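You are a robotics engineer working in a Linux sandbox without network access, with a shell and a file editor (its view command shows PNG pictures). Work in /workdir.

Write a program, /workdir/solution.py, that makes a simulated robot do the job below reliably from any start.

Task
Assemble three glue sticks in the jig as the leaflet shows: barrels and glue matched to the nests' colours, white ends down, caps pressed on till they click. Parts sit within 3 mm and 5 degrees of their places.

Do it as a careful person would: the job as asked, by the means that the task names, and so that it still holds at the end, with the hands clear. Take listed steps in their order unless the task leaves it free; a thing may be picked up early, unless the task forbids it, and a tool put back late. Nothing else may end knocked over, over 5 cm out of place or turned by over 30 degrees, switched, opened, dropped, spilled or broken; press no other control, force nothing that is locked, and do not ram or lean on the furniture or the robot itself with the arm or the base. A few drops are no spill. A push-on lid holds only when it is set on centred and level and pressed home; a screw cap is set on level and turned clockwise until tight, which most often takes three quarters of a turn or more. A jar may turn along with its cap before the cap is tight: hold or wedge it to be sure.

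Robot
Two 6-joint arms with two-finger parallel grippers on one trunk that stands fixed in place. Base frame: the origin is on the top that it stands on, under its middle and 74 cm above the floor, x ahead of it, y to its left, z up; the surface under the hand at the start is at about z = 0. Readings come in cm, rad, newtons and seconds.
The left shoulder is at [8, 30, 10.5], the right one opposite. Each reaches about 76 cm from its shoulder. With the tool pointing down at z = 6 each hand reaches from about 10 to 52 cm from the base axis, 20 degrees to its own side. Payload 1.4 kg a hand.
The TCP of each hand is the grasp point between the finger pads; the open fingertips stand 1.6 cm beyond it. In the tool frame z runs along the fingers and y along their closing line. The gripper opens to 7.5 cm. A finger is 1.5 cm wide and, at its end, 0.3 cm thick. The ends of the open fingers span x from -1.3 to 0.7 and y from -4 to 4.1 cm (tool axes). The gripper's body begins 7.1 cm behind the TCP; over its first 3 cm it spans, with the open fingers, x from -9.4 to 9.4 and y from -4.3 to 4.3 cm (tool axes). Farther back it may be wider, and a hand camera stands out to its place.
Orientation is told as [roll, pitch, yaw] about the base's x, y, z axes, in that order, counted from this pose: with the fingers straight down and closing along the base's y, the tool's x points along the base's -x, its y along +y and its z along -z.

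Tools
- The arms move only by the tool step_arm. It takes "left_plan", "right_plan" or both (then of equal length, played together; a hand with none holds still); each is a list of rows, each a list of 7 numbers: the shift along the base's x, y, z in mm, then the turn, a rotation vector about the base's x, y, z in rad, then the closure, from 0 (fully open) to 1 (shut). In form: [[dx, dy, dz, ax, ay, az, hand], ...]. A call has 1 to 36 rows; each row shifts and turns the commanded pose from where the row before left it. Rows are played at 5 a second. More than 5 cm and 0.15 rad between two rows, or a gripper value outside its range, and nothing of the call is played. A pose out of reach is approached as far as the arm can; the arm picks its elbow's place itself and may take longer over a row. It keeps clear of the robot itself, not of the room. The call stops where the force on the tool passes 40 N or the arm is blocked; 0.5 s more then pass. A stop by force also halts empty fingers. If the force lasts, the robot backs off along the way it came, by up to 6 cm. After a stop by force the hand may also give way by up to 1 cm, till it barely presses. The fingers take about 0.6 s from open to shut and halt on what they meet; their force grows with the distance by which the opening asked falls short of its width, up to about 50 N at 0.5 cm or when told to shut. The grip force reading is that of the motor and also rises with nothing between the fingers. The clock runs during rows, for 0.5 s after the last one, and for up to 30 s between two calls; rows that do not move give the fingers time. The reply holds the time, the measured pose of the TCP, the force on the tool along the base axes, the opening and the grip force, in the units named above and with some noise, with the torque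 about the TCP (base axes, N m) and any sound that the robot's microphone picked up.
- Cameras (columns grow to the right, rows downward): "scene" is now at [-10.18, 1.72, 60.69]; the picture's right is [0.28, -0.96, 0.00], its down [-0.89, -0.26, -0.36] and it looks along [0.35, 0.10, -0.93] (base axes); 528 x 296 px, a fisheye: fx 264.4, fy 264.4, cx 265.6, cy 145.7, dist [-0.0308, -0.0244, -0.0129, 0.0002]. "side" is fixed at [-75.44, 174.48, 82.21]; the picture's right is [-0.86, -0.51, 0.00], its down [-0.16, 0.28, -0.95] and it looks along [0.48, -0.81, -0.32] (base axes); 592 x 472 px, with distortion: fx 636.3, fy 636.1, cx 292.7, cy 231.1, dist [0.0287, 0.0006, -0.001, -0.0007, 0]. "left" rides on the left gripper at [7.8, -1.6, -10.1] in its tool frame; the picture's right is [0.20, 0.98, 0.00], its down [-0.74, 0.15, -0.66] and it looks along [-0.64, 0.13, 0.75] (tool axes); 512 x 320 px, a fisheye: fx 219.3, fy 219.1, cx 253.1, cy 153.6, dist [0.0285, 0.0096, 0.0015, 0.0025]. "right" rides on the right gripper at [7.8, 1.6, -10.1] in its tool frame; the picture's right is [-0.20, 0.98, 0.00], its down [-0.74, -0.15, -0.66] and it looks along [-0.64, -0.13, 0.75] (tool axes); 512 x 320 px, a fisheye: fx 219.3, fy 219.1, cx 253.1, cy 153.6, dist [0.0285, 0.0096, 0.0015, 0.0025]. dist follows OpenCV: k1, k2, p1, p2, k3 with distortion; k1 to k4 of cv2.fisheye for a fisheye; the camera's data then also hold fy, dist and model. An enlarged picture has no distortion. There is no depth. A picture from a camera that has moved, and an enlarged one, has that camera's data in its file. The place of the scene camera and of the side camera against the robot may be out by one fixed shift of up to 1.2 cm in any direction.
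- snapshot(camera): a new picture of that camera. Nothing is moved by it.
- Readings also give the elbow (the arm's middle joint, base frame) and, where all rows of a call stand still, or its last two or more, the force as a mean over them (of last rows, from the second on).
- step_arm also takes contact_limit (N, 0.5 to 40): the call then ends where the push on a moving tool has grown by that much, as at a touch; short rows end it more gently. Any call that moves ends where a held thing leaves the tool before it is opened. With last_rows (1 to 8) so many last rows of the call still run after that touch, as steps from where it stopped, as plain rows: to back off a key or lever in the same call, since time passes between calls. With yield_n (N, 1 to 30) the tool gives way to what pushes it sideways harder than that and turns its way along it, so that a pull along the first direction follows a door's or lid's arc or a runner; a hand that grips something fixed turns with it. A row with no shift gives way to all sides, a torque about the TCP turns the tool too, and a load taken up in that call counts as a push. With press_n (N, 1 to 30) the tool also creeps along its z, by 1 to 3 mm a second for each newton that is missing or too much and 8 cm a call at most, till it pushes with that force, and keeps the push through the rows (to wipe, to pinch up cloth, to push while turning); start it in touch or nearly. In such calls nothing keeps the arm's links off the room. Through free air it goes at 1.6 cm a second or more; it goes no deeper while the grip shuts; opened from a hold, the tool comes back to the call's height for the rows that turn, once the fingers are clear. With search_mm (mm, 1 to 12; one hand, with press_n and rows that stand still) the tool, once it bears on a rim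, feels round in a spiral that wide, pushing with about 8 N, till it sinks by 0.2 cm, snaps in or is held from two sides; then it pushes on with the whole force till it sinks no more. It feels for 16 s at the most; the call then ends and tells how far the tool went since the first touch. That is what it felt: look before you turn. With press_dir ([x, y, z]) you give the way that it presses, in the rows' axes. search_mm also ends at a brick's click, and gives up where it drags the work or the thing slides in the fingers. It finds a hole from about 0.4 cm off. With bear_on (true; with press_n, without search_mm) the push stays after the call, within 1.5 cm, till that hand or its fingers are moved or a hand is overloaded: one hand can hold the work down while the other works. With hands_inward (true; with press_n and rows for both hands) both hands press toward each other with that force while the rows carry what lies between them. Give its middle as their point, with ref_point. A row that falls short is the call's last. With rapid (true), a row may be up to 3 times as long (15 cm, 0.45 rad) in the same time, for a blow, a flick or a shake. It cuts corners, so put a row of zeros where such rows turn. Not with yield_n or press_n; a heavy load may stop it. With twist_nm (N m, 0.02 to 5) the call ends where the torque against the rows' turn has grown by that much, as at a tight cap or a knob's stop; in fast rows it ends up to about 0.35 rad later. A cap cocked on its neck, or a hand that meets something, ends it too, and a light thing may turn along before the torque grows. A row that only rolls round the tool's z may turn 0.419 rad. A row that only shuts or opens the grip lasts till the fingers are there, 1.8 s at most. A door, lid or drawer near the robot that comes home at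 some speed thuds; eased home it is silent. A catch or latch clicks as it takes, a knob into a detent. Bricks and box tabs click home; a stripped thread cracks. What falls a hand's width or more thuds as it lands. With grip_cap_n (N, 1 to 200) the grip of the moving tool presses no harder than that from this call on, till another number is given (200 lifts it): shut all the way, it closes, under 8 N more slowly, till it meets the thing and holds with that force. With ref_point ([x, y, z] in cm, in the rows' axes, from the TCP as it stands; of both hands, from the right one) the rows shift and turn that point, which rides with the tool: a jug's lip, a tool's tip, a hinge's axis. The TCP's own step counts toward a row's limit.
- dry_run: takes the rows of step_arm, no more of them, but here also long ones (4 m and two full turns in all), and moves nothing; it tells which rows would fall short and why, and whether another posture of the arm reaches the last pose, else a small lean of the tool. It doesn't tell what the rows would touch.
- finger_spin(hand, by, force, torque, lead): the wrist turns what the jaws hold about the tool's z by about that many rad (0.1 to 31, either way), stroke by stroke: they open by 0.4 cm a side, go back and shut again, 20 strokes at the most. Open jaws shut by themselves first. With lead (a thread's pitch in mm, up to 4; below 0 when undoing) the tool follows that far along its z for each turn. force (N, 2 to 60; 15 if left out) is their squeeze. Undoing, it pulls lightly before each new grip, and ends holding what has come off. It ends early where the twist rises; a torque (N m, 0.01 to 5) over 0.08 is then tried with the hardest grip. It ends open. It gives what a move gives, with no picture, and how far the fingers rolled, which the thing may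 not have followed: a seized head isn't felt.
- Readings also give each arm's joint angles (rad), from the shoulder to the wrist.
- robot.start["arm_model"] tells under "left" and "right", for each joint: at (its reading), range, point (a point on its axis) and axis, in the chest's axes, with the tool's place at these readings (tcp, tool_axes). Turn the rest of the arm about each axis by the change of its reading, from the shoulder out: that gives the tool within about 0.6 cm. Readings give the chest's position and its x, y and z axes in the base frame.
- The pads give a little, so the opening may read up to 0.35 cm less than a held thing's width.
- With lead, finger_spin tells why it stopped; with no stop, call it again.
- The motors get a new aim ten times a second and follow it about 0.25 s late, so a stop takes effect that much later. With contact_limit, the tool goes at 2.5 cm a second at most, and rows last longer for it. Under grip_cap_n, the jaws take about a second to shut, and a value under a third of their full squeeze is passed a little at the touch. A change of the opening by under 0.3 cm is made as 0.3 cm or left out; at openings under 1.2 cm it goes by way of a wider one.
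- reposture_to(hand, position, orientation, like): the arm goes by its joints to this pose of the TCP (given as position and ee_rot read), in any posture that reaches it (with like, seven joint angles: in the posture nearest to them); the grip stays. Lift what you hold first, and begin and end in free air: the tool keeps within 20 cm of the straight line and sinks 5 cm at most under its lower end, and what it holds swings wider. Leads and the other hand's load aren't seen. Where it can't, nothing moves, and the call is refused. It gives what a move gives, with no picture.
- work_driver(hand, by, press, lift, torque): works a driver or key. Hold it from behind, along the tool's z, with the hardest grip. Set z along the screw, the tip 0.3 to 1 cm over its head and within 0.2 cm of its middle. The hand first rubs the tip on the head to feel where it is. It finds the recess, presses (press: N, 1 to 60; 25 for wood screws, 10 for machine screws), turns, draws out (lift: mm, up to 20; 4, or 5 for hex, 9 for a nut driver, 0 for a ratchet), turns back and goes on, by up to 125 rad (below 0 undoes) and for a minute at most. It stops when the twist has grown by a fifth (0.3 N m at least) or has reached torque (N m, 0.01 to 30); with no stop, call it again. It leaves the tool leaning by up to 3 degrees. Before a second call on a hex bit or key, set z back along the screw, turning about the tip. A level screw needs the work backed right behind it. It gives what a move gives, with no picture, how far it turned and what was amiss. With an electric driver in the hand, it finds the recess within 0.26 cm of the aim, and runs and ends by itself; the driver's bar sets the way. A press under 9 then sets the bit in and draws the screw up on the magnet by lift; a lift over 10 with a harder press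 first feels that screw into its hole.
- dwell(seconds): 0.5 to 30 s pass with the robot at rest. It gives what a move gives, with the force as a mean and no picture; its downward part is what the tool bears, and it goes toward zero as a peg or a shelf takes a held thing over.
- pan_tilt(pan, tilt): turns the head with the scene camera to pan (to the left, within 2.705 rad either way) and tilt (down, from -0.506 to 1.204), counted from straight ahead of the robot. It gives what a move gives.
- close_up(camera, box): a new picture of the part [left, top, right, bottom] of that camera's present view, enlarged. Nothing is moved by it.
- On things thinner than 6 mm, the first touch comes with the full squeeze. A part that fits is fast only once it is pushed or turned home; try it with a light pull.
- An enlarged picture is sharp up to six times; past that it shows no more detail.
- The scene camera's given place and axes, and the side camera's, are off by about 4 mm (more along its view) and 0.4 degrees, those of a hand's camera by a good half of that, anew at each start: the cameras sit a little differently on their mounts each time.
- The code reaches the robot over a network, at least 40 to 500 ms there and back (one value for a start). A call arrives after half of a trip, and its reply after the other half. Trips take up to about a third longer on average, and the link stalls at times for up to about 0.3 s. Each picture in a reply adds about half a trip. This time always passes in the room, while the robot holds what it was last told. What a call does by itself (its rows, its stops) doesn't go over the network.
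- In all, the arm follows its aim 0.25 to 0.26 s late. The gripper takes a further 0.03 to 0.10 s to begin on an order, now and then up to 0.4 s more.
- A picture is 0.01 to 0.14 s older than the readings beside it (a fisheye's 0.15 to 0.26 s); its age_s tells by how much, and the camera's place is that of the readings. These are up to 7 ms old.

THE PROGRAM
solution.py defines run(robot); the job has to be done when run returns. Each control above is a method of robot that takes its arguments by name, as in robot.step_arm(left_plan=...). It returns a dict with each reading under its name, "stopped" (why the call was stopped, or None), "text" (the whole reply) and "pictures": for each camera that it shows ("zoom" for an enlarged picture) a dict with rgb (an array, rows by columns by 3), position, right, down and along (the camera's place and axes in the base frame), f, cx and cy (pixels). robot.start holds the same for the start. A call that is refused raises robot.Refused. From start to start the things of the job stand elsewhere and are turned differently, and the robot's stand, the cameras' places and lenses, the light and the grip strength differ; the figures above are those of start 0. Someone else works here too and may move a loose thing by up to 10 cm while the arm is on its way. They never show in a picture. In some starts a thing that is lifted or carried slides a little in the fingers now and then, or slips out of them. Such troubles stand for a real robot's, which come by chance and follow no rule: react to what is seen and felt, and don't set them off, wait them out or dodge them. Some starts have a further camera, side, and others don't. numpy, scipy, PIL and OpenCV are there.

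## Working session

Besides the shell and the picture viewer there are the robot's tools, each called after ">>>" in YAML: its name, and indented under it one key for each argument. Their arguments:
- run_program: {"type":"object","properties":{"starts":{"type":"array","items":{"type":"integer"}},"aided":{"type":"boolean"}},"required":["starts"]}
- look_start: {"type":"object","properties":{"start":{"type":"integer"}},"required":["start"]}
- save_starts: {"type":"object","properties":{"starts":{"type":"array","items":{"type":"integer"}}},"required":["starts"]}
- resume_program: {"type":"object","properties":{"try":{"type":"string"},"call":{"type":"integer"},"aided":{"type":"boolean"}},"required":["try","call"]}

Start 0 reads:
clock: 0.0
left_position: [39.65, 29.64, 10.44]
left_ee_rot: [-0.005, 0.023, 0.002]
left_force: [-0.2, 0.6, -0.4]
left_torque: [0.01, 0.01, -0.02]
left_grip_width: 7.51
left_grasp_force: 0.1
left_joint angles: [0.007, 0.445, 0.0, 1.365, 1.354, 1.566, 0.009]
left_elbow: [19.41, 29.91, 34.3]
right_position: [40.01, -29.59, 11.7]
right_ee_rot: [0.009, 0.022, 0.002]
right_force: [-0.4, 0.6, 0.5]
right_torque: [0.04, -0.02, 0.02]
right_grip_width: 7.51
right_grasp_force: 0.0
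right_joint angles: [0.007, 0.463, 0.0, 1.29, 1.412, 1.562, 0.005]
right_elbow: [19.8, -29.89, 34.1]
chest position: [0.01, -0.01, 10.53]
chest axes: [[1.0, 0.0, 0.0], [0.0, 1.0, 0.0], [0.0, 0.0, 1.0]]
head pan, tilt: [0.288, 1.201]
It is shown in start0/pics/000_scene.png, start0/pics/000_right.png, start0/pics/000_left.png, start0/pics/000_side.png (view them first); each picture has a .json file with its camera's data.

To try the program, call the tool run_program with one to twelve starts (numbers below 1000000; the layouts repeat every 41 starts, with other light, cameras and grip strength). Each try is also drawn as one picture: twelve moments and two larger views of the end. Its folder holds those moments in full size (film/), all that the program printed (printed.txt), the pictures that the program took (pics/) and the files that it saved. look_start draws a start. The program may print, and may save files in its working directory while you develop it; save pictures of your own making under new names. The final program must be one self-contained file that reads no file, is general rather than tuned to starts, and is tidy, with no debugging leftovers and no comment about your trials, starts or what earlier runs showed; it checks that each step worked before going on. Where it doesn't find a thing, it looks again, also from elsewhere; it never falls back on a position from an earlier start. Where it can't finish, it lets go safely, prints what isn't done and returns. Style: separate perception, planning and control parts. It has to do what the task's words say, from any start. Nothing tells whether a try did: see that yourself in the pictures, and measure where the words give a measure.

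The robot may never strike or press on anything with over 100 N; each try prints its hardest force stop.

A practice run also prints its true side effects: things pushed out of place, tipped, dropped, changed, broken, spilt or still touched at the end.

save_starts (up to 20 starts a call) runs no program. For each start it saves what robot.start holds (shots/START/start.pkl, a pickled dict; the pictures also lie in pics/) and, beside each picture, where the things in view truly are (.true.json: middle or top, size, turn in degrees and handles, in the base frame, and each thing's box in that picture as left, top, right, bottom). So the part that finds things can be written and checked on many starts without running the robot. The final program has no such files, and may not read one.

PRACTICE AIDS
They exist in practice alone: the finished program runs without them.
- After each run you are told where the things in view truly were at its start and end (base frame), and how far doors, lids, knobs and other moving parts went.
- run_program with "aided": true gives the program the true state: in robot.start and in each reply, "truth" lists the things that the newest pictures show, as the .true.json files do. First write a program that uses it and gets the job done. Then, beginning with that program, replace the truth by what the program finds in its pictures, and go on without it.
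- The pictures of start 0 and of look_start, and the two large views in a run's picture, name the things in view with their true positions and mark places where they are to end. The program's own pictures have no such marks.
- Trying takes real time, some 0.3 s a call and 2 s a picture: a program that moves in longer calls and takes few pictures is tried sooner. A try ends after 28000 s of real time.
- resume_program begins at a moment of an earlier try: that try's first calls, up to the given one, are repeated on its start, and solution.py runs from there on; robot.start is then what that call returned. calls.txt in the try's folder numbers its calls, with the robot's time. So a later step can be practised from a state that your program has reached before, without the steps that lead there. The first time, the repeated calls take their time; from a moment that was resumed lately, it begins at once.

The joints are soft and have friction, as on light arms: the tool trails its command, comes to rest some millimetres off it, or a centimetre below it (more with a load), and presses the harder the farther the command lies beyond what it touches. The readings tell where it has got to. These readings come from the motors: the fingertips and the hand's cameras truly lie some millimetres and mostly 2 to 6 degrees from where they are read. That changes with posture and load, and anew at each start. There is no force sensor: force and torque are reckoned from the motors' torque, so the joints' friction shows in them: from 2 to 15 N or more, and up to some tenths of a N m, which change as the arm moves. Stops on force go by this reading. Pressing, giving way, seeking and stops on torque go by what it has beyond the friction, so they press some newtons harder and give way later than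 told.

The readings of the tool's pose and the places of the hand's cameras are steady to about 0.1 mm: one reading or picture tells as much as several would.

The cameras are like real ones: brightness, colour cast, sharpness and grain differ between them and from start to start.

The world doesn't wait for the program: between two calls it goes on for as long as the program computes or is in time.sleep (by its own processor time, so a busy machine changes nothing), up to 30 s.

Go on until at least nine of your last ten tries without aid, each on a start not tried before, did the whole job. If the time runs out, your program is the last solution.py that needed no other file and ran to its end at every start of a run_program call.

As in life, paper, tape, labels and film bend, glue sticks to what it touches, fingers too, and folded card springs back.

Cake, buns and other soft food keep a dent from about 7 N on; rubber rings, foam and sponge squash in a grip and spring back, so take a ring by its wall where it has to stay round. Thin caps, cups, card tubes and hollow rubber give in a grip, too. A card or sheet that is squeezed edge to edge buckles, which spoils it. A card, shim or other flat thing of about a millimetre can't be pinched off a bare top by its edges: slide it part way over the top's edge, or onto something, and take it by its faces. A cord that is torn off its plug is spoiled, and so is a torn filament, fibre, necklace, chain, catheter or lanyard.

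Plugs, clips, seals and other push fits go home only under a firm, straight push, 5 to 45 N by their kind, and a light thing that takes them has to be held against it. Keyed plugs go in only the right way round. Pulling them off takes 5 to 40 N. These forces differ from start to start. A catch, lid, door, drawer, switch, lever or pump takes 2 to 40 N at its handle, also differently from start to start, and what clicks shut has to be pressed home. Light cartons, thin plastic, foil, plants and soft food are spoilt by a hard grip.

```bash
cd /workdir; ls -laR . | head -50; cat start0/pics/*.json; nproc; free -g; python3 -V; pip list 2>/dev/null | head -50
```

```text
.:
total 16
drwxr-xr-x  4 agent agent 4096 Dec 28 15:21 .
drwxr-xr-x 22 root  root  4096 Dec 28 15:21 ..
drwxr-xr-x  2 agent agent 4096 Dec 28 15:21 pics
drwxr-xr-x  3 agent agent 4096 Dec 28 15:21 start0

./pics:
total 8
drwxr-xr-x 2 agent agent 4096 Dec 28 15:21 .
drwxr-xr-x 4 agent agent 4096 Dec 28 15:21 ..

./start0:
total 12
drwxr-xr-x 3 agent agent 4096 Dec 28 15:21 .
drwxr-xr-x 4 agent agent 4096 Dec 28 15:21 ..
drwxr-xr-x 2 agent agent 4096 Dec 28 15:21 pics

./start0/pics:
total 1212
drwxr-xr-x 2 agent agent   4096 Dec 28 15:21 .
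drwxr-xr-x 3 agent agent   4096 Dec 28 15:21 ..
-rw-r--r-- 1 agent agent    269 Jan  1  1970 000_left.json
-rw-r--r-- 1 agent agent 250490 Jan  1  1970 000_left.png
-rw-r--r-- 1 agent agent    271 Jan  1  1970 000_right.json
-rw-r--r-- 1 agent agent 236519 Jan  1  1970 000_right.png
-rw-r--r-- 1 agent agent    271 Jan  1  1970 000_scene.json
-rw-r--r-- 1 agent agent 261913 Jan  1  1970 000_scene.png
-rw-r--r-- 1 agent agent    276 Jan  1  1970 000_side.json
-rw-r--r-- 1 agent agent 459578 Jan  1  1970 000_side.png
{"position": [32.05, 28.03, 20.62], "right": [-0.204, 0.9789, 0.0002], "down": [0.7537, 0.1569, 0.6382], "along": [0.6248, 0.1304, -0.7699], "f": 219.3, "cx": 253.1, "cy": 153.6, "fy": 219.1, "dist": [0.0285, 0.0096, 0.0015, 0.0025], "model": "fisheye", "age_s": 0.203}{"position": [32.32, -28.12, 21.98], "right": [0.2023, 0.9794, 0.0038], "down": [0.7532, -0.1581, 0.6385], "along": [0.626, -0.1263, -0.7696], "f": 219.3, "cx": 253.1, "cy": 153.6, "fy": 219.1, "dist": [0.0285, 0.0096, 0.0015, 0.0025], "model": "fisheye", "age_s": 0.155}{"position": [-10.18, 1.72, 60.69], "right": [0.284, -0.9588, 0.0], "down": [-0.8937, -0.2647, -0.3624], "along": [0.3474, 0.1029, -0.932], "f": 264.4, "cx": 265.6, "cy": 145.7, "fy": 264.4, "dist": [-0.0308, -0.0244, -0.0129, 0.0002], "model": "fisheye", "age_s": 0.211}{"position": [-75.44, 174.48, 82.21], "right": [-0.8595, -0.5112, 0.0], "down": [-0.1649, 0.2773, -0.9465], "along": [0.4839, -0.8135, -0.3226], "f": 636.3, "cx": 292.7, "cy": 231.1, "fy": 636.1, "dist": [0.0287, 0.0006, -0.001, -0.0007, 0], "model": "radial", "age_s": 0.096}2
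               total        used        free      shared  buff/cache   available
Mem:               3           0           3           0           0           3
Swap:              0           0           0
Python 3.13.15
```

View /workdir/start0/pics/000_scene.png

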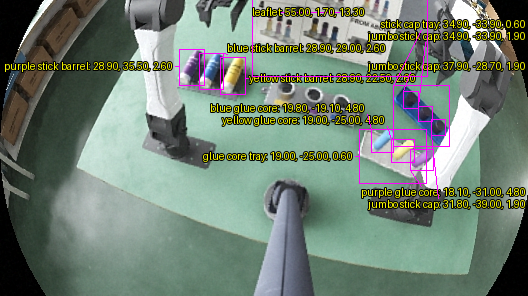

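View /workdir/start0/pics/000_right.png

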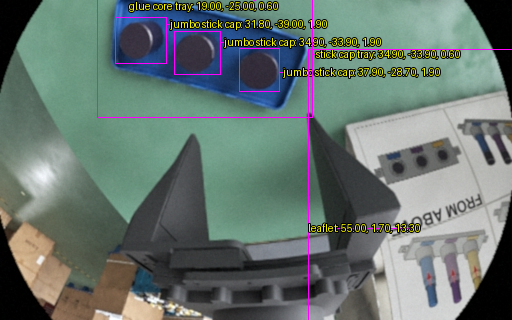

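View /workdir/start0/pics/000_left.png

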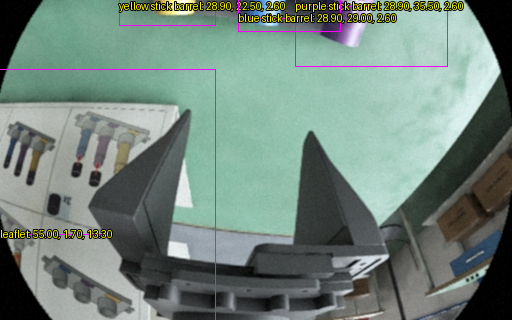

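View /workdir/start0/pics/000_side.png

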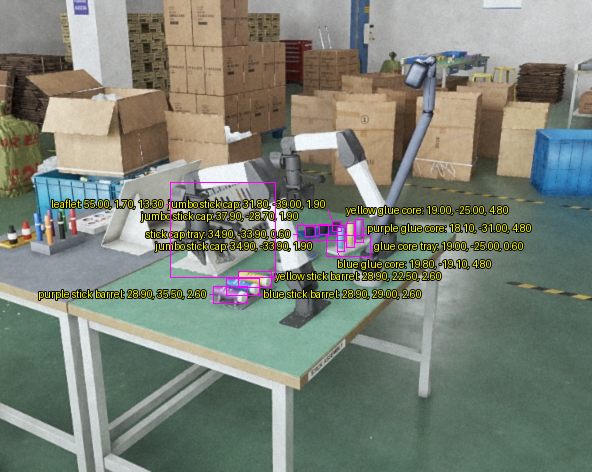

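>>> save_starts:
  starts: [0,1,2,3,4,5,6,7,8,9,10,11]

```text
shots/0: start.pkl, pics/000_scene.true.json, pics/000_right.true.json, pics/000_left.true.json, pics/000_side.true.json
shots/1: start.pkl, pics/000_scene.true.json, pics/000_right.true.json, pics/000_left.true.json, pics/000_side.true.json
shots/2: start.pkl, pics/000_scene.true.json, pics/000_right.true.json, pics/000_left.true.json, pics/000_side.true.json
shots/3: start.pkl, pics/000_scene.true.json, pics/000_right.true.json, pics/000_left.true.json, pics/000_side.true.json
shots/4: start.pkl, pics/000_scene.true.json, pics/000_right.true.json, pics/000_left.true.json, pics/000_side.true.json
shots/5: start.pkl, pics/000_scene.true.json, pics/000_right.true.json, pics/000_left.true.json, pics/000_side.true.json
shots/6: start.pkl, pics/000_scene.true.json, pics/000_right.true.json, pics/000_left.true.json, pics/000_side.true.json
shots/7: start.pkl, pics/000_scene.true.json, pics/000_right.true.json, pics/000_left.true.json, pics/000_side.true.json
shots/8: start.pkl, pics/000_scene.true.json, pics/000_right.true.json, pics/000_left.true.json, pics/000_side.true.json
shots/9: start.pkl, pics/000_scene.true.json, pics/000_right.true.json, pics/000_left.true.json, pics/000_side.true.json
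shots/10: start.pkl, pics/000_scene.true.json, pics/000_right.true.json, pics/000_left.true.json, pics/000_side.true.json
shots/11: start.pkl, pics/000_scene.true.json, pics/000_right.true.json, pics/000_left.true.json, pics/000_side.true.json
```

>>> look_start:
  start: 1

```text
clock: 0.0
left_position: [39.89, 29.61, 10.45]
left_ee_rot: [-0.005, 0.014, 0.0]
left_force: [-0.2, 0.1, -0.3]
left_torque: [0.0, 0.0, 0.04]
left_grip_width: 7.49
left_grasp_force: 0.0
left_joint angles: [0.007, 0.445, 0.0, 1.361, 1.347, 1.566, 0.007]
left_elbow: [19.39, 29.89, 34.28]
right_position: [17.18, -53.61, 12.89]
right_ee_rot: [-0.012, 0.009, 0.007]
right_force: [0.4, -0.2, 0.4]
right_torque: [0.05, -0.01, 0.0]
right_grip_width: 7.49
right_grasp_force: 0.1
right_joint angles: [-0.979, 0.035, 0.0, 1.777, 1.325, 1.585, -0.986]
right_elbow: [7.58, -32.4, 36.91]
chest position: [-0.01, 0.0, 10.5]
chest axes: [[1.0, 0.0, 0.0], [0.0, 1.0, 0.0], [0.0, 0.0, 1.0]]
head pan, tilt: [-0.463, 1.201]
pictures: runs/002_start1/pics/000_scene.png, runs/002_start1/pics/000_right.png, runs/002_start1/pics/000_left.png, runs/002_start1/pics/000_side.png
```

```bash
cd /workdir; ls -R shots/0; cat shots/0/pics/000_scene.true.json; echo; python3 -c "
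import pickle
s=pickle.load(open('shots/0/start.pkl','rb'))
for k,v in s.items():
    if k=='pictures':
        for c,p in v.items(): print(c,{a:(b if a!='rgb' else b.shape) for a,b in p.items()})
    else: print(k,':',v)
"; python3 -c "import cv2,scipy,numpy,PIL;print(cv2.__version__,scipy.__version__,numpy.__version__,PIL.__version__)"; python3 -m pip list 2>/dev/null; which gcc g++
```

```text
shots/0:
pics
start.pkl

shots/0/pics:
000_left.json
000_left.png
000_left.true.json
000_right.json
000_right.png
000_right.true.json
000_scene.json
000_scene.png
000_scene.true.json
000_side.json
000_side.png
000_side.true.json
{"time_s": 0.0, "things": [{"name": "yellow stick barrel", "centre": [28.9, 22.5, 2.6], "size": [3.3, 3.3, 10.4], "yaw": -90.0, "tilt": 91, "foot_top_z": [0.9, 4.3], "box": [220, 57, 245, 94]}, {"name": "yellow glue core", "centre": [19.0, -25.0, 4.8], "size": [2.5, 2.5, 8.8], "yaw": -98.0, "tilt": 0, "foot_top_z": [0.4, 9.2], "box": [391, 139, 414, 162]}, {"name": "purple stick barrel", "centre": [28.9, 35.5, 2.6], "size": [3.3, 3.3, 10.4], "yaw": -90.0, "tilt": 91, "foot_top_z": [0.9, 4.3], "box": [179, 49, 204, 85]}, {"name": "purple glue core", "centre": [18.1, -31.0, 4.8], "size": [2.5, 2.5, 8.8], "yaw": -98.0, "tilt": 0, "foot_top_z": [0.4, 9.2], "box": [410, 149, 433, 170]}, {"name": "blue stick barrel", "centre": [28.9, 29.0, 2.6], "size": [3.3, 3.3, 10.4], "yaw": -90.0, "tilt": 91, "foot_top_z": [0.9, 4.3], "box": [199, 53, 223, 89]}, {"name": "blue glue core", "centre": [19.8, -19.1, 4.8], "size": [2.5, 2.5, 8.8], "yaw": -98.0, "tilt": 0, "foot_top_z": [0.4, 9.2], "box": [371, 129, 393, 152]}, {"name": "jumbo stick cap", "centre": [37.9, -28.7, 1.9], "size": [3.6, 3.6, 2.9], "yaw": -121.0, "tilt": 0, "foot_top_z": [0.4, 3.3], "box": [403, 91,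 418, 108]}, {"name": "jumbo stick cap", "centre": [34.9, -33.9, 1.9], "size": [3.6, 3.6, 2.9], "yaw": -121.0, "tilt": 0, "foot_top_z": [0.4, 3.3], "box": [418, 106, 432, 121]}, {"name": "jumbo stick cap", "centre": [31.8, -39.0, 1.9], "size": [3.6, 3.6, 2.9], "yaw": -121.0, "tilt": 0, "foot_top_z": [0.4, 3.3], "box": [431, 119, 445, 135]}, {"name": "stick cap tray", "centre": [34.9, -33.9, 0.6], "size": [20.0, 8.0, 1.2], "yaw": -121.0, "tilt": 0, "foot_top_z": [0.0, 1.2], "box": [393, 85, 449, 146]}, {"name": "glue core tray", "centre": [19.0, -25.0, 0.6], "size": [20.0, 8.0, 1.2], "yaw": -98.0, "tilt": 0, "foot_top_z": [0.0, 1.2], "box": [359, 129, 426, 183]}, {"name": "leaflet", "centre": [55.0, 1.7, 13.3], "size": [42.0, 19.3, 26.5], "yaw": -86.0, "tilt": 0, "foot_top_z": [0.0, 26.5], "box": [252, -50, 427, 76]}]}
stopped : None
text : clock: 0.0
left_position: [39.65, 29.64, 10.44]
left_ee_rot: [-0.005, 0.023, 0.002]
left_force: [-0.2, 0.6, -0.4]
left_torque: [0.01, 0.01, -0.02]
left_grip_width: 7.51
left_grasp_force: 0.1
left_joint angles: [0.007, 0.445, 0.0, 1.365, 1.354, 1.566, 0.009]
left_elbow: [19.41, 29.91, 34.3]
right_position: [40.01, -29.59, 11.7]
right_ee_rot: [0.009, 0.022, 0.002]
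right_force: [-0.4, 0.6, 0.5]
right_torque: [0.04, -0.02, 0.02]
right_grip_width: 7.51
right_grasp_force: 0.0
right_joint angles: [0.007, 0.463, 0.0, 1.29, 1.412, 1.562, 0.005]
right_elbow: [19.8, -29.89, 34.1]
chest position: [0.01, -0.01, 10.53]
chest axes: [[1.0, 0.0, 0.0], [0.0, 1.0, 0.0], [0.0, 0.0, 1.0]]
head pan, tilt: [0.288, 1.201]
clock : 0.0
left_position : [39.65, 29.64, 10.44]
left_ee_rot : [-0.005, 0.023, 0.002]
left_force : [-0.2, 0.6, -0.4]
left_torque : [0.01, 0.01, -0.02]
left_grip_width : 7.51
left_grasp_force : 0.1
left_joint angles : [0.007, 0.445, 0.0, 1.365, 1.354, 1.566, 0.009]
left_elbow : [19.41, 29.91, 34.3]
right_position : [40.01, -29.59, 11.7]
right_ee_rot : [0.009, 0.022, 0.002]
right_force : [-0.4, 0.6, 0.5]
right_torque : [0.04, -0.02, 0.02]
right_grip_width : 7.51
right_grasp_force : 0.0
right_joint angles : [0.007, 0.463, 0.0, 1.29, 1.412, 1.562, 0.005]
right_elbow : [19.8, -29.89, 34.1]
chest position : [0.01, -0.01, 10.53]
chest axes : [[1.0, 0.0, 0.0], [0.0, 1.0, 0.0], [0.0, 0.0, 1.0]]
head pan, tilt : [0.288, 1.201]
scene {'position': array([-10.18,   1.72,  60.69]), 'right': array([ 0.284 , -0.9588,  0.    ]), 'down': array([-0.8937, -0.2647, -0.3624]), 'along': array([ 0.3474,  0.1029, -0.932 ]), 'f': 264.4, 'cx': 265.6, 'cy': 145.7, 'fy': 264.4, 'dist': array([-0.0308, -0.0244, -0.0129,  0.0002]), 'model': 'fisheye', 'age_s': 0.211, 'rgb': (296, 528, 3)}
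right {'position': array([ 32.32, -28.12,  21.98]), 'right': array([0.2023, 0.9794, 0.0038]), 'down': array([ 0.7532, -0.1581,  0.6385]), 'along': array([ 0.626 , -0.1263, -0.7696]), 'f': 219.3, 'cx': 253.1, 'cy': 153.6, 'fy': 219.1, 'dist': array([0.0285, 0.0096, 0.0015, 0.0025]), 'model': 'fisheye', 'age_s': 0.155, 'rgb': (320, 512, 3)}
left {'position': array([32.05, 28.03, 20.62]), 'right': array([-2.040e-01,  9.789e-01,  2.000e-04]), 'down': array([0.7537, 0.1569, 0.6382]), 'along': array([ 0.6248,  0.1304, -0.7699]), 'f': 219.3, 'cx': 253.1, 'cy': 153.6, 'fy': 219.1, 'dist': array([0.0285, 0.0096, 0.0015, 0.0025]), 'model': 'fisheye', 'age_s': 0.203, 'rgb': (320, 512, 3)}
side {'position': array([-75.44, 174.48,  82.21]), 'right': array([-0.8595, -0.5112,  0.    ]), 'down': array([-0.1649,  0.2773, -0.9465]), 'along': array([ 0.4839, -0.8135, -0.3226]), 'f': 636.3, 'cx': 292.7, 'cy': 231.1, 'fy': 636.1, 'dist': array([ 0.0287,  0.0006, -0.001 , -0.0007,  0.    ]), 'model': 'radial', 'age_s': 0.096, 'rgb': (472, 592, 3)}
arm_model : {'left': {'at': [0.00681, 0.44576, 0.0, 1.36415, 1.35525, 1.56573, 0.00855], 'range': [[-2.58309, 3.01942], [-1.53589, 2.05949], [0.0, 0.0], [0.03491, 3.05433], [-1.53589, 1.53589], [0.03491, 3.10669], [-2.05949, 2.05949]], 'point': [[6.0, 30.0, -4.09], [8.0, 29.98, 0.0], [8.0, 29.98, 0.0], [19.38, 29.91, 23.82], [44.6, 29.74, 23.85], [48.38, 29.71, 16.36], [44.35, 29.72, 12.93]], 'axis': [[0.0, 0.0, -1.0], [0.0068, 1.0, 0.0], [0.0, 0.0, 0.0], [0.0068, 1.0, 0.0], [0.0068, 1.0, 0.0], [0.9997, -0.0068, -0.0235], [0.0235, 0.005, 0.9997]], 'slides': [False, False, False, False, False, False, False], 'tcp': [39.64, 29.65, -0.07], 'tool_axes': [[-0.9997, -0.0018, 0.0235], [-0.0019, 1.0, -0.0049], [-0.0235, -0.005, -0.9997]]}, 'right': {'at': [0.00733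, 0.46164, 0.0, 1.29032, 1.41145, 1.56242, 0.00576], 'range': [[-2.58309, 3.01942], [-1.53589, 2.05949], [0.0, 0.0], [0.03491, 3.05433], [-1.53589, 1.53589], [0.03491, 3.10669], [-2.05949, 2.05949]], 'point': [[6.0, -30.0, -4.09], [8.0, -29.98, 0.0], [8.0, -29.98, 0.0], [19.76, -29.9, 23.64], [44.94, -29.71, 25.13], [48.73, -29.69, 17.64], [44.7, -29.69, 14.2]], 'axis': [[0.0, 0.0, 1.0], [-0.0073, 1.0, 0.0], [0.0, 0.0, 0.0], [-0.0073, 1.0, 0.0], [-0.0073, 1.0, 0.0], [-0.9997, -0.0073, 0.0219], [-0.0219, 0.0083, -0.9997]], 'slides': [False, False, False, False, False, False, False], 'tcp': [40.01, -29.59, 1.2], 'tool_axes': [[-0.9998, -0.0015, 0.0219], [-0.0013, 1.0, 0.0083], [-0.0219, 0.0083, -0.9997]]}}
4.12.0 1.16.1 2.3.5 12.3.0which: no gcc in (/usr/local/sbin:/usr/local/bin:/usr/sbin:/usr/bin:/sbin:/bin)
which: no g++ in (/usr/local/sbin:/usr/local/bin:/usr/sbin:/usr/bin:/sbin:/bin)
```

```bash
cd /workdir; mkdir -p view; python3 -c "
import pickle,cv2,numpy as np
ims=[]
for i in range(12):
    s=pickle.load(open(f'shots/{i}/start.pkl','rb'))
    im=s['pictures']['scene']['rgb'][:,:,::-1].copy()
    cv2.putText(im,str(i),(5,290),0,0.8,(0,0,255),2)
    ims.append(im)
h=max(i.shape[0] for i in ims);w=max(i.shape[1] for i in ims)
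print([i.shape for i in ims])
ims=[cv2.copyMakeBorder(i,0,h-i.shape[0],0,w-i.shape[1],0) for i in ims]
cv2.imwrite('view/m.png',np.vstack([np.hstack(ims[r*3:r*3+3]) for r in range(4)]))
"
```

```text
[(296, 528, 3), (296, 528, 3), (296, 528, 3), (296, 528, 3), (296, 528, 3), (296, 528, 3), (296, 528, 3), (296, 528, 3), (296, 528, 3), (296, 528, 3), (296, 528, 3), (296, 528, 3)]
```

View /workdir/view/m.png

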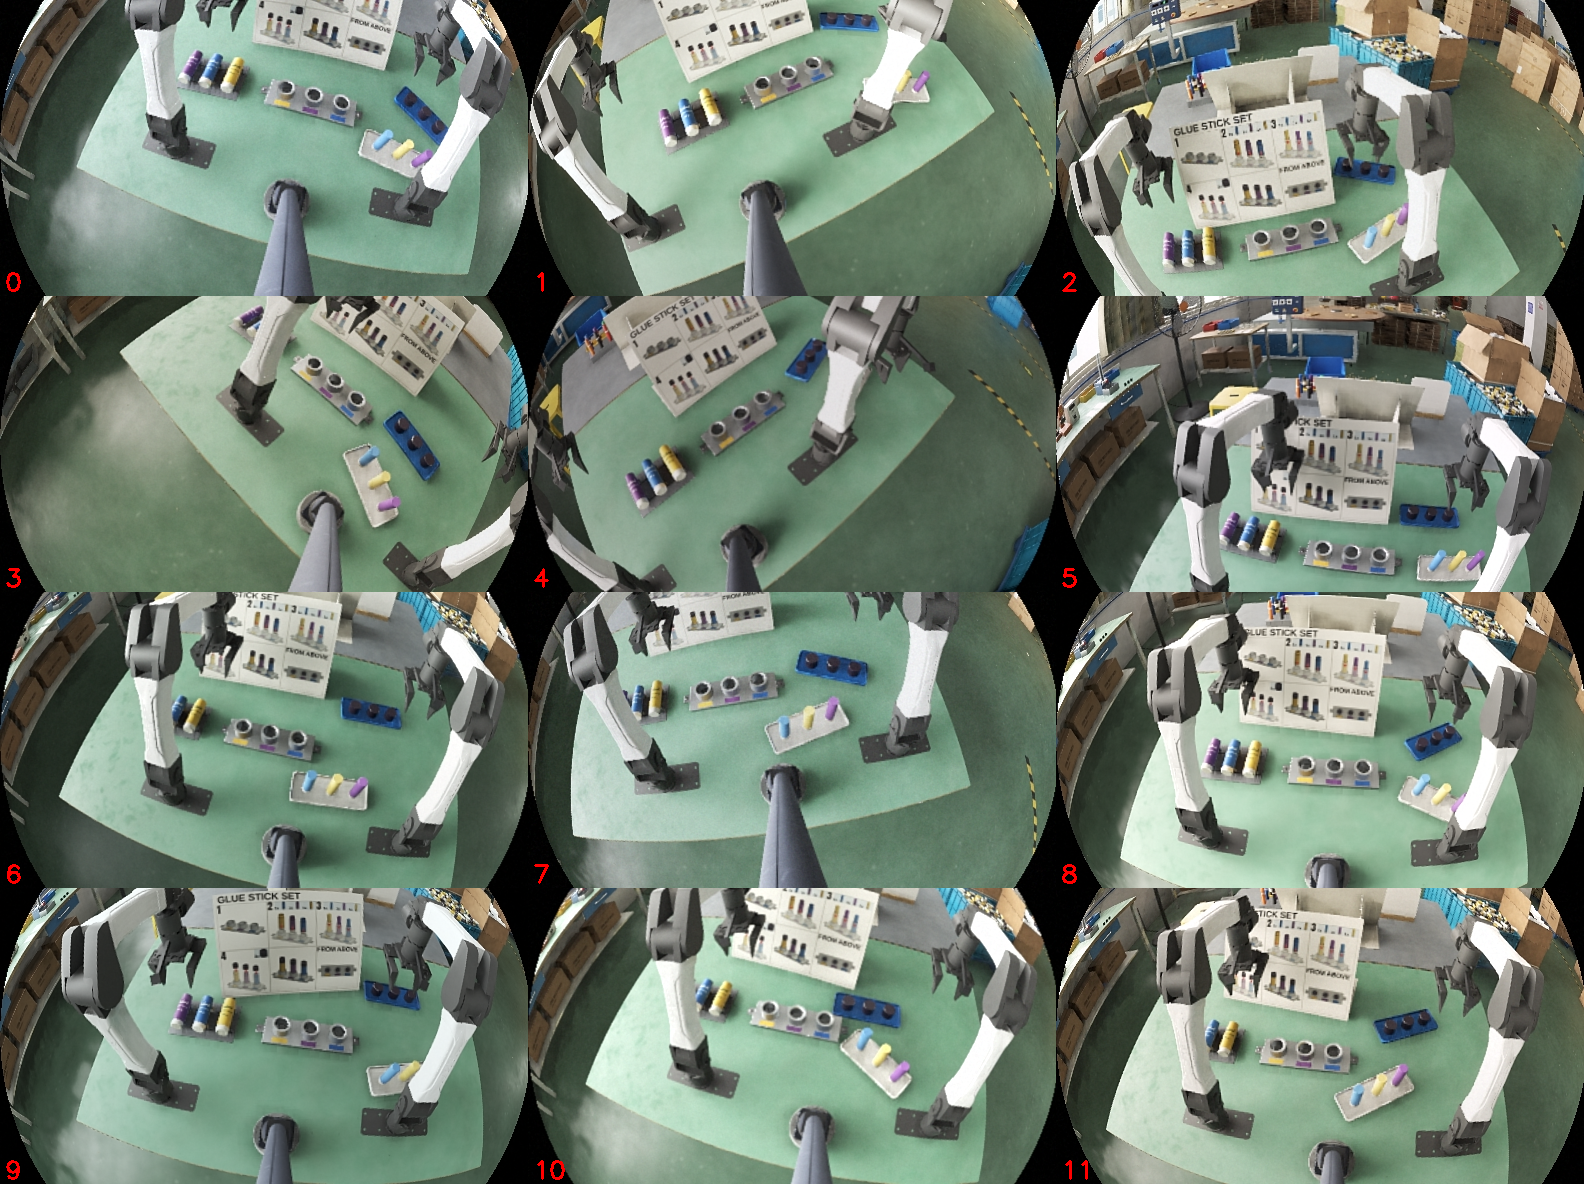

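>>> save_starts:
  starts: [12,13,14,15,16,17,18,19,20,21,22,23,24,25,26,27,28,29,30,31]

```text
shots/12: start.pkl, pics/000_scene.true.json, pics/000_right.true.json, pics/000_left.true.json, pics/000_side.true.json
shots/13: start.pkl, pics/000_scene.true.json, pics/000_right.true.json, pics/000_left.true.json, pics/000_side.true.json
shots/14: start.pkl, pics/000_scene.true.json, pics/000_right.true.json, pics/000_left.true.json, pics/000_side.true.json
shots/15: start.pkl, pics/000_scene.true.json, pics/000_right.true.json, pics/000_left.true.json, pics/000_side.true.json
shots/16: start.pkl, pics/000_scene.true.json, pics/000_right.true.json, pics/000_left.true.json, pics/000_side.true.json
shots/17: start.pkl, pics/000_scene.true.json, pics/000_right.true.json, pics/000_left.true.json, pics/000_side.true.json
shots/18: start.pkl, pics/000_scene.true.json, pics/000_right.true.json, pics/000_left.true.json, pics/000_side.true.json
shots/19: start.pkl, pics/000_scene.true.json, pics/000_right.true.json, pics/000_left.true.json, pics/000_side.true.json
shots/20: start.pkl, pics/000_scene.true.json, pics/000_right.true.json, pics/000_left.true.json, pics/000_side.true.json
shots/21: start.pkl, pics/000_scene.true.json, pics/000_right.true.json, pics/000_left.true.json, pics/000_side.true.json
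shots/22: start.pkl, pics/000_scene.true.json, pics/000_right.true.json, pics/000_left.true.json, pics/000_side.true.json
shots/23: start.pkl, pics/000_scene.true.json, pics/000_right.true.json, pics/000_left.true.json, pics/000_side.true.json
shots/24: start.pkl, pics/000_scene.true.json, pics/000_right.true.json, pics/000_left.true.json, pics/000_side.true.json
shots/25: start.pkl, pics/000_scene.true.json, pics/000_right.true.json, pics/000_left.true.json, pics/000_side.true.json
shots/26: start.pkl, pics/000_scene.true.json, pics/000_right.true.json, pics/000_left.true.json, pics/000_side.true.json
shots/27: start.pkl, pics/000_scene.true.json, pics/000_right.true.json, pics/000_left.true.json, pics/000_side.true.json
shots/28: start.pkl, pics/000_scene.true.json, pics/000_right.true.json, pics/000_left.true.json, pics/000_side.true.json
shots/29: start.pkl, pics/000_scene.true.json, pics/000_right.true.json, pics/000_left.true.json, pics/000_side.true.json
shots/30: start.pkl, pics/000_scene.true.json, pics/000_right.true.json, pics/000_left.true.json, pics/000_side.true.json
shots/31: start.pkl, pics/000_scene.true.json, pics/000_right.true.json, pics/000_left.true.json, pics/000_side.true.json
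```

>>> save_starts:
  starts: [32,33,34,35,36,37,38,39,40]

```text
shots/32: start.pkl, pics/000_scene.true.json, pics/000_right.true.json, pics/000_left.true.json, pics/000_side.true.json
shots/33: start.pkl, pics/000_scene.true.json, pics/000_right.true.json, pics/000_left.true.json, pics/000_side.true.json
shots/34: start.pkl, pics/000_scene.true.json, pics/000_right.true.json, pics/000_left.true.json, pics/000_side.true.json
shots/35: start.pkl, pics/000_scene.true.json, pics/000_right.true.json, pics/000_left.true.json, pics/000_side.true.json
shots/36: start.pkl, pics/000_scene.true.json, pics/000_right.true.json, pics/000_left.true.json, pics/000_side.true.json
shots/37: start.pkl, pics/000_scene.true.json, pics/000_right.true.json, pics/000_left.true.json, pics/000_side.true.json
shots/38: start.pkl, pics/000_scene.true.json, pics/000_right.true.json, pics/000_left.true.json, pics/000_side.true.json
shots/39: start.pkl, pics/000_scene.true.json, pics/000_right.true.json, pics/000_left.true.json, pics/000_side.true.json
shots/40: start.pkl, pics/000_scene.true.json, pics/000_right.true.json, pics/000_left.true.json, pics/000_side.true.json
```

```bash
cd /workdir; cat > solution.py <<'EOF'
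import numpy as np, cv2, pickle
def run(robot):
    r = robot.pan_tilt(pan=0.0, tilt=0.85)
    print(r['text'])
    print(r.get('truth'))
    r = robot.snapshot(camera='scene')
    p = r['pictures']['scene']
    def proj(X):
        d=np.array(X)-p['position']
        x,y,z=d@p['right'],d@p['down'],d@p['along']
        th=np.arctan2(np.hypot(x,y),z); k=p['dist']
        td=th*(1+k[0]*th**2+k[1]*th**4+k[2]*th**6+k[3]*th**8)
        return np.array([p['cx']+p['f']*td*x/np.hypot(x,y), p['cy']+p['f']*td*y/np.hypot(x,y)])
    for X,w in (([55,1.7,13],90),([52,10,17],45),([52,-8,17],45),([50,10,6],45),([50,-8,6],45),([30,0,2],55),([29,29,2],45),([19,-25,4],45),([35,-34,2],45)):
        c=proj(X)
        box=[int(max(0,c[0]-w)),int(max(0,c[1]-w*0.66)),int(min(527,c[0]+w)),int(min(295,c[1]+w*0.66))]
        r=robot.close_up(camera='scene',box=box)
        z=r['pictures']['zoom']
        print(box,{a:(b if a!='rgb' else b.shape) for a,b in z.items()})
        print(r['text'])
EOF
```

```text
(no output)
```

>>> run_program:
  starts: [0]
  aided: true

```text
start 0: the program ran to its end; ended at 5 s after 11 calls; force stops 0; side effects: none; picture: runs/005_start0/film.png
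truly, at the start (base frame, cm): yellow stick barrel middle [28.9, 22.5, 2.6], turned -90.0 degrees; yellow glue core middle [19.0, -25.0, 4.8], turned -98.0 degrees; purple stick barrel middle [28.9, 35.5, 2.6], turned -90.0 degrees; purple glue core middle [18.1, -31.0, 4.8], turned -98.0 degrees; blue stick barrel middle [28.9, 29.0, 2.6], turned -90.0 degrees; blue glue core middle [19.8, -19.1, 4.8], turned -98.0 degrees; jumbo stick cap middle [37.9, -28.7, 1.9], turned -121.0 degrees; jumbo stick cap middle [34.9, -33.9, 1.9], turned -121.0 degrees; jumbo stick cap middle [31.8, -39.0, 1.9], turned -121.0 degrees; stick cap tray middle [34.9, -33.9, 0.6], turned -121.0 degrees; glue core tray middle [19.0, -25.0, 0.6], turned -98.0 degrees; leaflet middle [55.0, 1.7, 13.3], turned -86.0 degrees
truly, at the end (base frame, cm): yellow stick barrel middle [28.9, 22.5, 2.6], turned -90.0 degrees; yellow glue core middle [19.0, -25.0, 4.8], turned -98.0 degrees; purple stick barrel middle [28.9, 35.5, 2.6], turned -90.0 degrees; purple glue core middle [18.1, -31.0, 4.8], turned -98.0 degrees; blue stick barrel middle [28.9, 29.0, 2.6], turned -90.0 degrees; blue glue core middle [19.8, -19.1, 4.8], turned -98.0 degrees; jumbo stick cap middle [37.9, -28.7, 1.9], turned -121.0 degrees; jumbo stick cap middle [34.9, -33.9, 1.9], turned -121.0 degrees; jumbo stick cap middle [31.8, -39.0, 1.9], turned -121.0 degrees; stick cap tray middle [34.9, -33.9, 0.6], turned -121.0 degrees; glue core tray middle [19.0, -25.0, 0.6], turned -98.0 degrees; leaflet middle [55.0, 1.7, 13.3], turned -86.0 degrees
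5.49 times; it has an f, cx and cy of its own
[248, 66, 338, 126] {'position': array([-7.30e+00, -1.00e-02,  6.33e+01]), 'right': array([-3.e-04, -1.e+00,  0.e+00]), 'down': array([-7.509e-01,  2.000e-04, -6.605e-01]), 'along': array([ 6.605e-01, -2.000e-04, -7.509e-01]), 'f': 1462.4, 'cx': 100.7, 'cy': 553.8, 'age_s': 0.215, 'rgb': (528, 528, 3)}
5.53 times; it has an f, cx and cy of its own
[188, 99, 278, 158] {'position': array([-7.30e+00, -1.00e-02,  6.33e+01]), 'right': array([-3.e-04, -1.e+00,  0.e+00]), 'down': array([-7.509e-01,  2.000e-04, -6.605e-01]), 'along': array([ 6.605e-01, -2.000e-04, -7.509e-01]), 'f': 1489.4, 'cx': 456.9, 'cy': 365.7, 'age_s': 0.196, 'rgb': (528, 528, 3)}
5.63 times; it has an f, cx and cy of its own
[246, 99, 336, 158] {'position': array([-7.30e+00, -1.00e-02,  6.33e+01]), 'right': array([-3.e-04, -1.e+00,  0.e+00]), 'down': array([-7.509e-01,  2.000e-04, -6.605e-01]), 'along': array([ 6.605e-01, -2.000e-04, -7.509e-01]), 'f': 1501.0, 'cx': 112.3, 'cy': 366.1, 'age_s': 0.218, 'rgb': (528, 528, 3)}
5.68 times; it has an f, cx and cy of its own
[210, 155, 320, 228] {'position': array([-7.30e+00, -1.00e-02,  6.33e+01]), 'right': array([-3.e-04, -1.e+00,  0.e+00]), 'down': array([-7.509e-01,  2.000e-04, -6.605e-01]), 'along': array([ 6.605e-01, -2.000e-04, -7.509e-01]), 'f': 1201.9, 'cx': 266.8, 'cy': 45.2, 'age_s': 0.21, 'rgb': (528, 528, 3)}
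4.55 times; it has an f, cx and cy of its own
[118, 162, 208, 222] {'position': array([-7.30e+00, -1.00e-02,  6.33e+01]), 'right': array([-3.e-04, -1.e+00,  0.e+00]), 'down': array([-7.509e-01,  2.000e-04, -6.605e-01]), 'along': array([ 6.605e-01, -2.000e-04, -7.509e-01]), 'f': 1203.4, 'cx': 795.1, 'cy': 20.2, 'age_s': 0.225, 'rgb': (528, 528, 3)}
4.55 times; it has an f, cx and cy of its own
[318, 192, 408, 251] {'position': array([-7.30e+00, -1.00e-02,  6.33e+01]), 'right': array([-3.e-04, -1.e+00,  0.e+00]), 'down': array([-7.509e-01,  2.000e-04, -6.605e-01]), 'along': array([ 6.605e-01, -2.000e-04, -7.509e-01]), 'f': 1167.1, 'cx': -237.7, 'cy': -124.4, 'age_s': 0.216, 'rgb': (528, 528, 3)}
4.41 times; it has an f, cx and cy of its own
[333, 144, 423, 204] {'position': array([-7.30e+00, -1.00e-02,  6.33e+01]), 'right': array([-3.e-04, -1.e+00,  0.e+00]), 'down': array([-7.509e-01,  2.000e-04, -6.605e-01]), 'along': array([ 6.605e-01, -2.000e-04, -7.509e-01]), 'f': 1181.3, 'cx': -308.4, 'cy': 113.6, 'age_s': 0.208, 'rgb': (528, 528, 3)}
4.47 times; it has an f, cx and cy of its own
```

```bash
cd /workdir; ls -R runs/005_start0; cat runs/005_start0/calls.txt; head -c 3000 runs/005_start0/printed.txt; python3 -c "
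import cv2,numpy as np,glob
fs=sorted(glob.glob('runs/005_start0/pics/*zoom*.png'))
print(fs)
ims=[cv2.imread(f) for f in fs]
cv2.imwrite('view/m.png',np.vstack([np.hstack(ims[r*3:r*3+3]) for r in range(3)]))
"
```

```text
runs/005_start0:
calls.txt
film
film.png
pics
printed.txt
solution.py

runs/005_start0/film:
00_0s.png
01_0s.png
02_0s.png
03_2s.png
04_2s.png
05_2s.png
06_2s.png
07_2s.png
08_2s.png
09_5s.png
10_5s.png
11_5s.png

runs/005_start0/pics:
000_left.json
000_left.png
000_right.json
000_right.png
000_scene.json
000_scene.png
000_side.json
000_side.png
002_scene.json
002_scene.png
003_zoom.json
003_zoom.png
004_zoom.json
004_zoom.png
005_zoom.json
005_zoom.png
006_zoom.json
006_zoom.png
007_zoom.json
007_zoom.png
008_zoom.json
008_zoom.png
009_zoom.json
009_zoom.png
010_zoom.json
010_zoom.png
011_zoom.json
011_zoom.png
1 1.4 s pan_tilt
2 1.6 s snapshot
3 1.9 s close_up
4 2.3 s close_up
5 2.6 s close_up
6 3.0 s close_up
7 3.4 s close_up
8 3.8 s close_up
9 4.1 s close_up
10 4.5 s close_up
11 4.8 s close_up
clock: 1.4
left_position: [39.65, 29.62, 10.44]
left_ee_rot: [-0.005, 0.025, 0.002]
left_force: [0.6, -0.1, 0.3]
left_torque: [-0.01, -0.04, -0.01]
left_grip_width: 7.51
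left_grasp_force: 0.1
left_joint angles: [0.007, 0.445, 0.0, 1.365, 1.356, 1.566, 0.009]
left_elbow: [19.41, 29.91, 34.3]
right_position: [40.02, -29.56, 11.69]
right_ee_rot: [0.009, 0.021, 0.002]
right_force: [0.3, 0.4, 0.8]
right_torque: [-0.01, -0.01, -0.02]
right_grip_width: 7.51
right_grasp_force: 0.0
right_joint angles: [0.009, 0.463, 0.0, 1.29, 1.41, 1.562, 0.005]
right_elbow: [19.8, -29.89, 34.1]
chest position: [0.01, -0.01, 10.53]
chest axes: [[1.0, 0.0, 0.0], [0.0, 1.0, 0.0], [0.0, 0.0, 1.0]]
head pan, tilt: [0.0, 0.85]
[{'name': 'yellow stick barrel', 'centre': [28.9, 22.5, 2.6], 'size': [3.3, 3.3, 10.4], 'yaw': -90.0, 'tilt': 91, 'foot_top_z': [0.9, 4.3]}, {'name': 'yellow glue core', 'centre': [19.0, -25.0, 4.8], 'size': [2.5, 2.5, 8.8], 'yaw': -98.0, 'tilt': 0, 'foot_top_z': [0.4, 9.2]}, {'name': 'purple stick barrel', 'centre': [28.9, 35.5, 2.6], 'size': [3.3, 3.3, 10.4], 'yaw': -90.0, 'tilt': 91, 'foot_top_z': [0.9, 4.3]}, {'name': 'purple glue core', 'centre': [18.1, -31.0, 4.8], 'size': [2.5, 2.5, 8.8], 'yaw': -98.0, 'tilt': 0, 'foot_top_z': [0.4, 9.2]}, {'name': 'blue stick barrel', 'centre': [28.9, 29.0, 2.6], 'size': [3.3, 3.3, 10.4], 'yaw': -90.0, 'tilt': 91, 'foot_top_z': [0.9, 4.3]}, {'name': 'blue glue core', 'centre': [19.8, -19.1, 4.8], 'size': [2.5, 2.5, 8.8], 'yaw': -98.0, 'tilt': 0, 'foot_top_z': [0.4, 9.2]}, {'name': 'jumbo stick cap', 'centre': [37.9, -28.7, 1.9], 'size': [3.6, 3.6, 2.9], 'yaw': -121.0, 'tilt': 0, 'foot_top_z': [0.4, 3.3]}, {'name': 'jumbo stick cap', 'centre': [34.9, -33.9, 1.9], 'size': [3.6, 3.6, 2.9], 'yaw': -121.0, 'tilt': 0, 'foot_top_z': [0.4, 3.3]}, {'name': 'jumbo stick cap', 'centre': [31.8, -39.0, 1.9], 'size': [3.6, 3.6, 2.9], 'yaw': -121.0, 'tilt': 0, 'foot_top_z': [0.4, 3.3]}, {'name': 'stick cap tray', 'centre':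 [34.9, -33.9, 0.6], 'size': [20.0, 8.0, 1.2], 'yaw': -121.0, 'tilt': 0, 'foot_top_z': [0.0, 1.2]}, {'name': 'glue core tray', 'centre': [19.0, -25.0, 0.6], 'size': [20.0, 8.0, 1.2], 'yaw': -98.0, 'tilt': 0, 'foot_top_z': [0.0, 1.2]}, {'name': 'leaflet', 'centre': [55.0, 1.7, 13.3], 'size': [42.0, 19.3, 26.5], 'yaw': -86.0, 'tilt': 0, 'foot_top_z': [0.0, 26.5]}]
[169, 41, 349, 160] {'position': array([-7.30e+00, -1.00e-02,  6.33e+01]), 'right': array([-3.e-04, -1.e+00,  0.e+00]), 'down': array([-7.509e-01,  2.000e-04, -6.605e-01]), 'along': array([ 6.605e-01, -2.000e-04, -7.509e-01]), 'f': 693.9, 'cx': 285.3, 'cy': 398.8, 'age_s': 0.208, 'rgb': (528, 528, 3)}
2.62 times; it has an f, cx and cy of its own
[185, 67, 275, 126] {'position': array([-7.30e+00, -1.00e-02,  6.33e+01]), 'right': array([-3.e-04, -1.e+00,  0.e+00]), 'down': array([-7.509e-01,  2.000e-04, -6.605e-01]), 'along': array([ 6.605e-01, -2.000e-04, -7.509e-01]), 'f': 1451.3, 'cx': 474.6, 'cy': 550.1, 'age_s': 0.223, 'rgb': (528, 528, 3)}
5.49 t['runs/005_start0/pics/003_zoom.png', 'runs/005_start0/pics/004_zoom.png', 'runs/005_start0/pics/005_zoom.png', 'runs/005_start0/pics/006_zoom.png', 'runs/005_start0/pics/007_zoom.png', 'runs/005_start0/pics/008_zoom.png', 'runs/005_start0/pics/009_zoom.png', 'runs/005_start0/pics/010_zoom.png', 'runs/005_start0/pics/011_zoom.png']
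```

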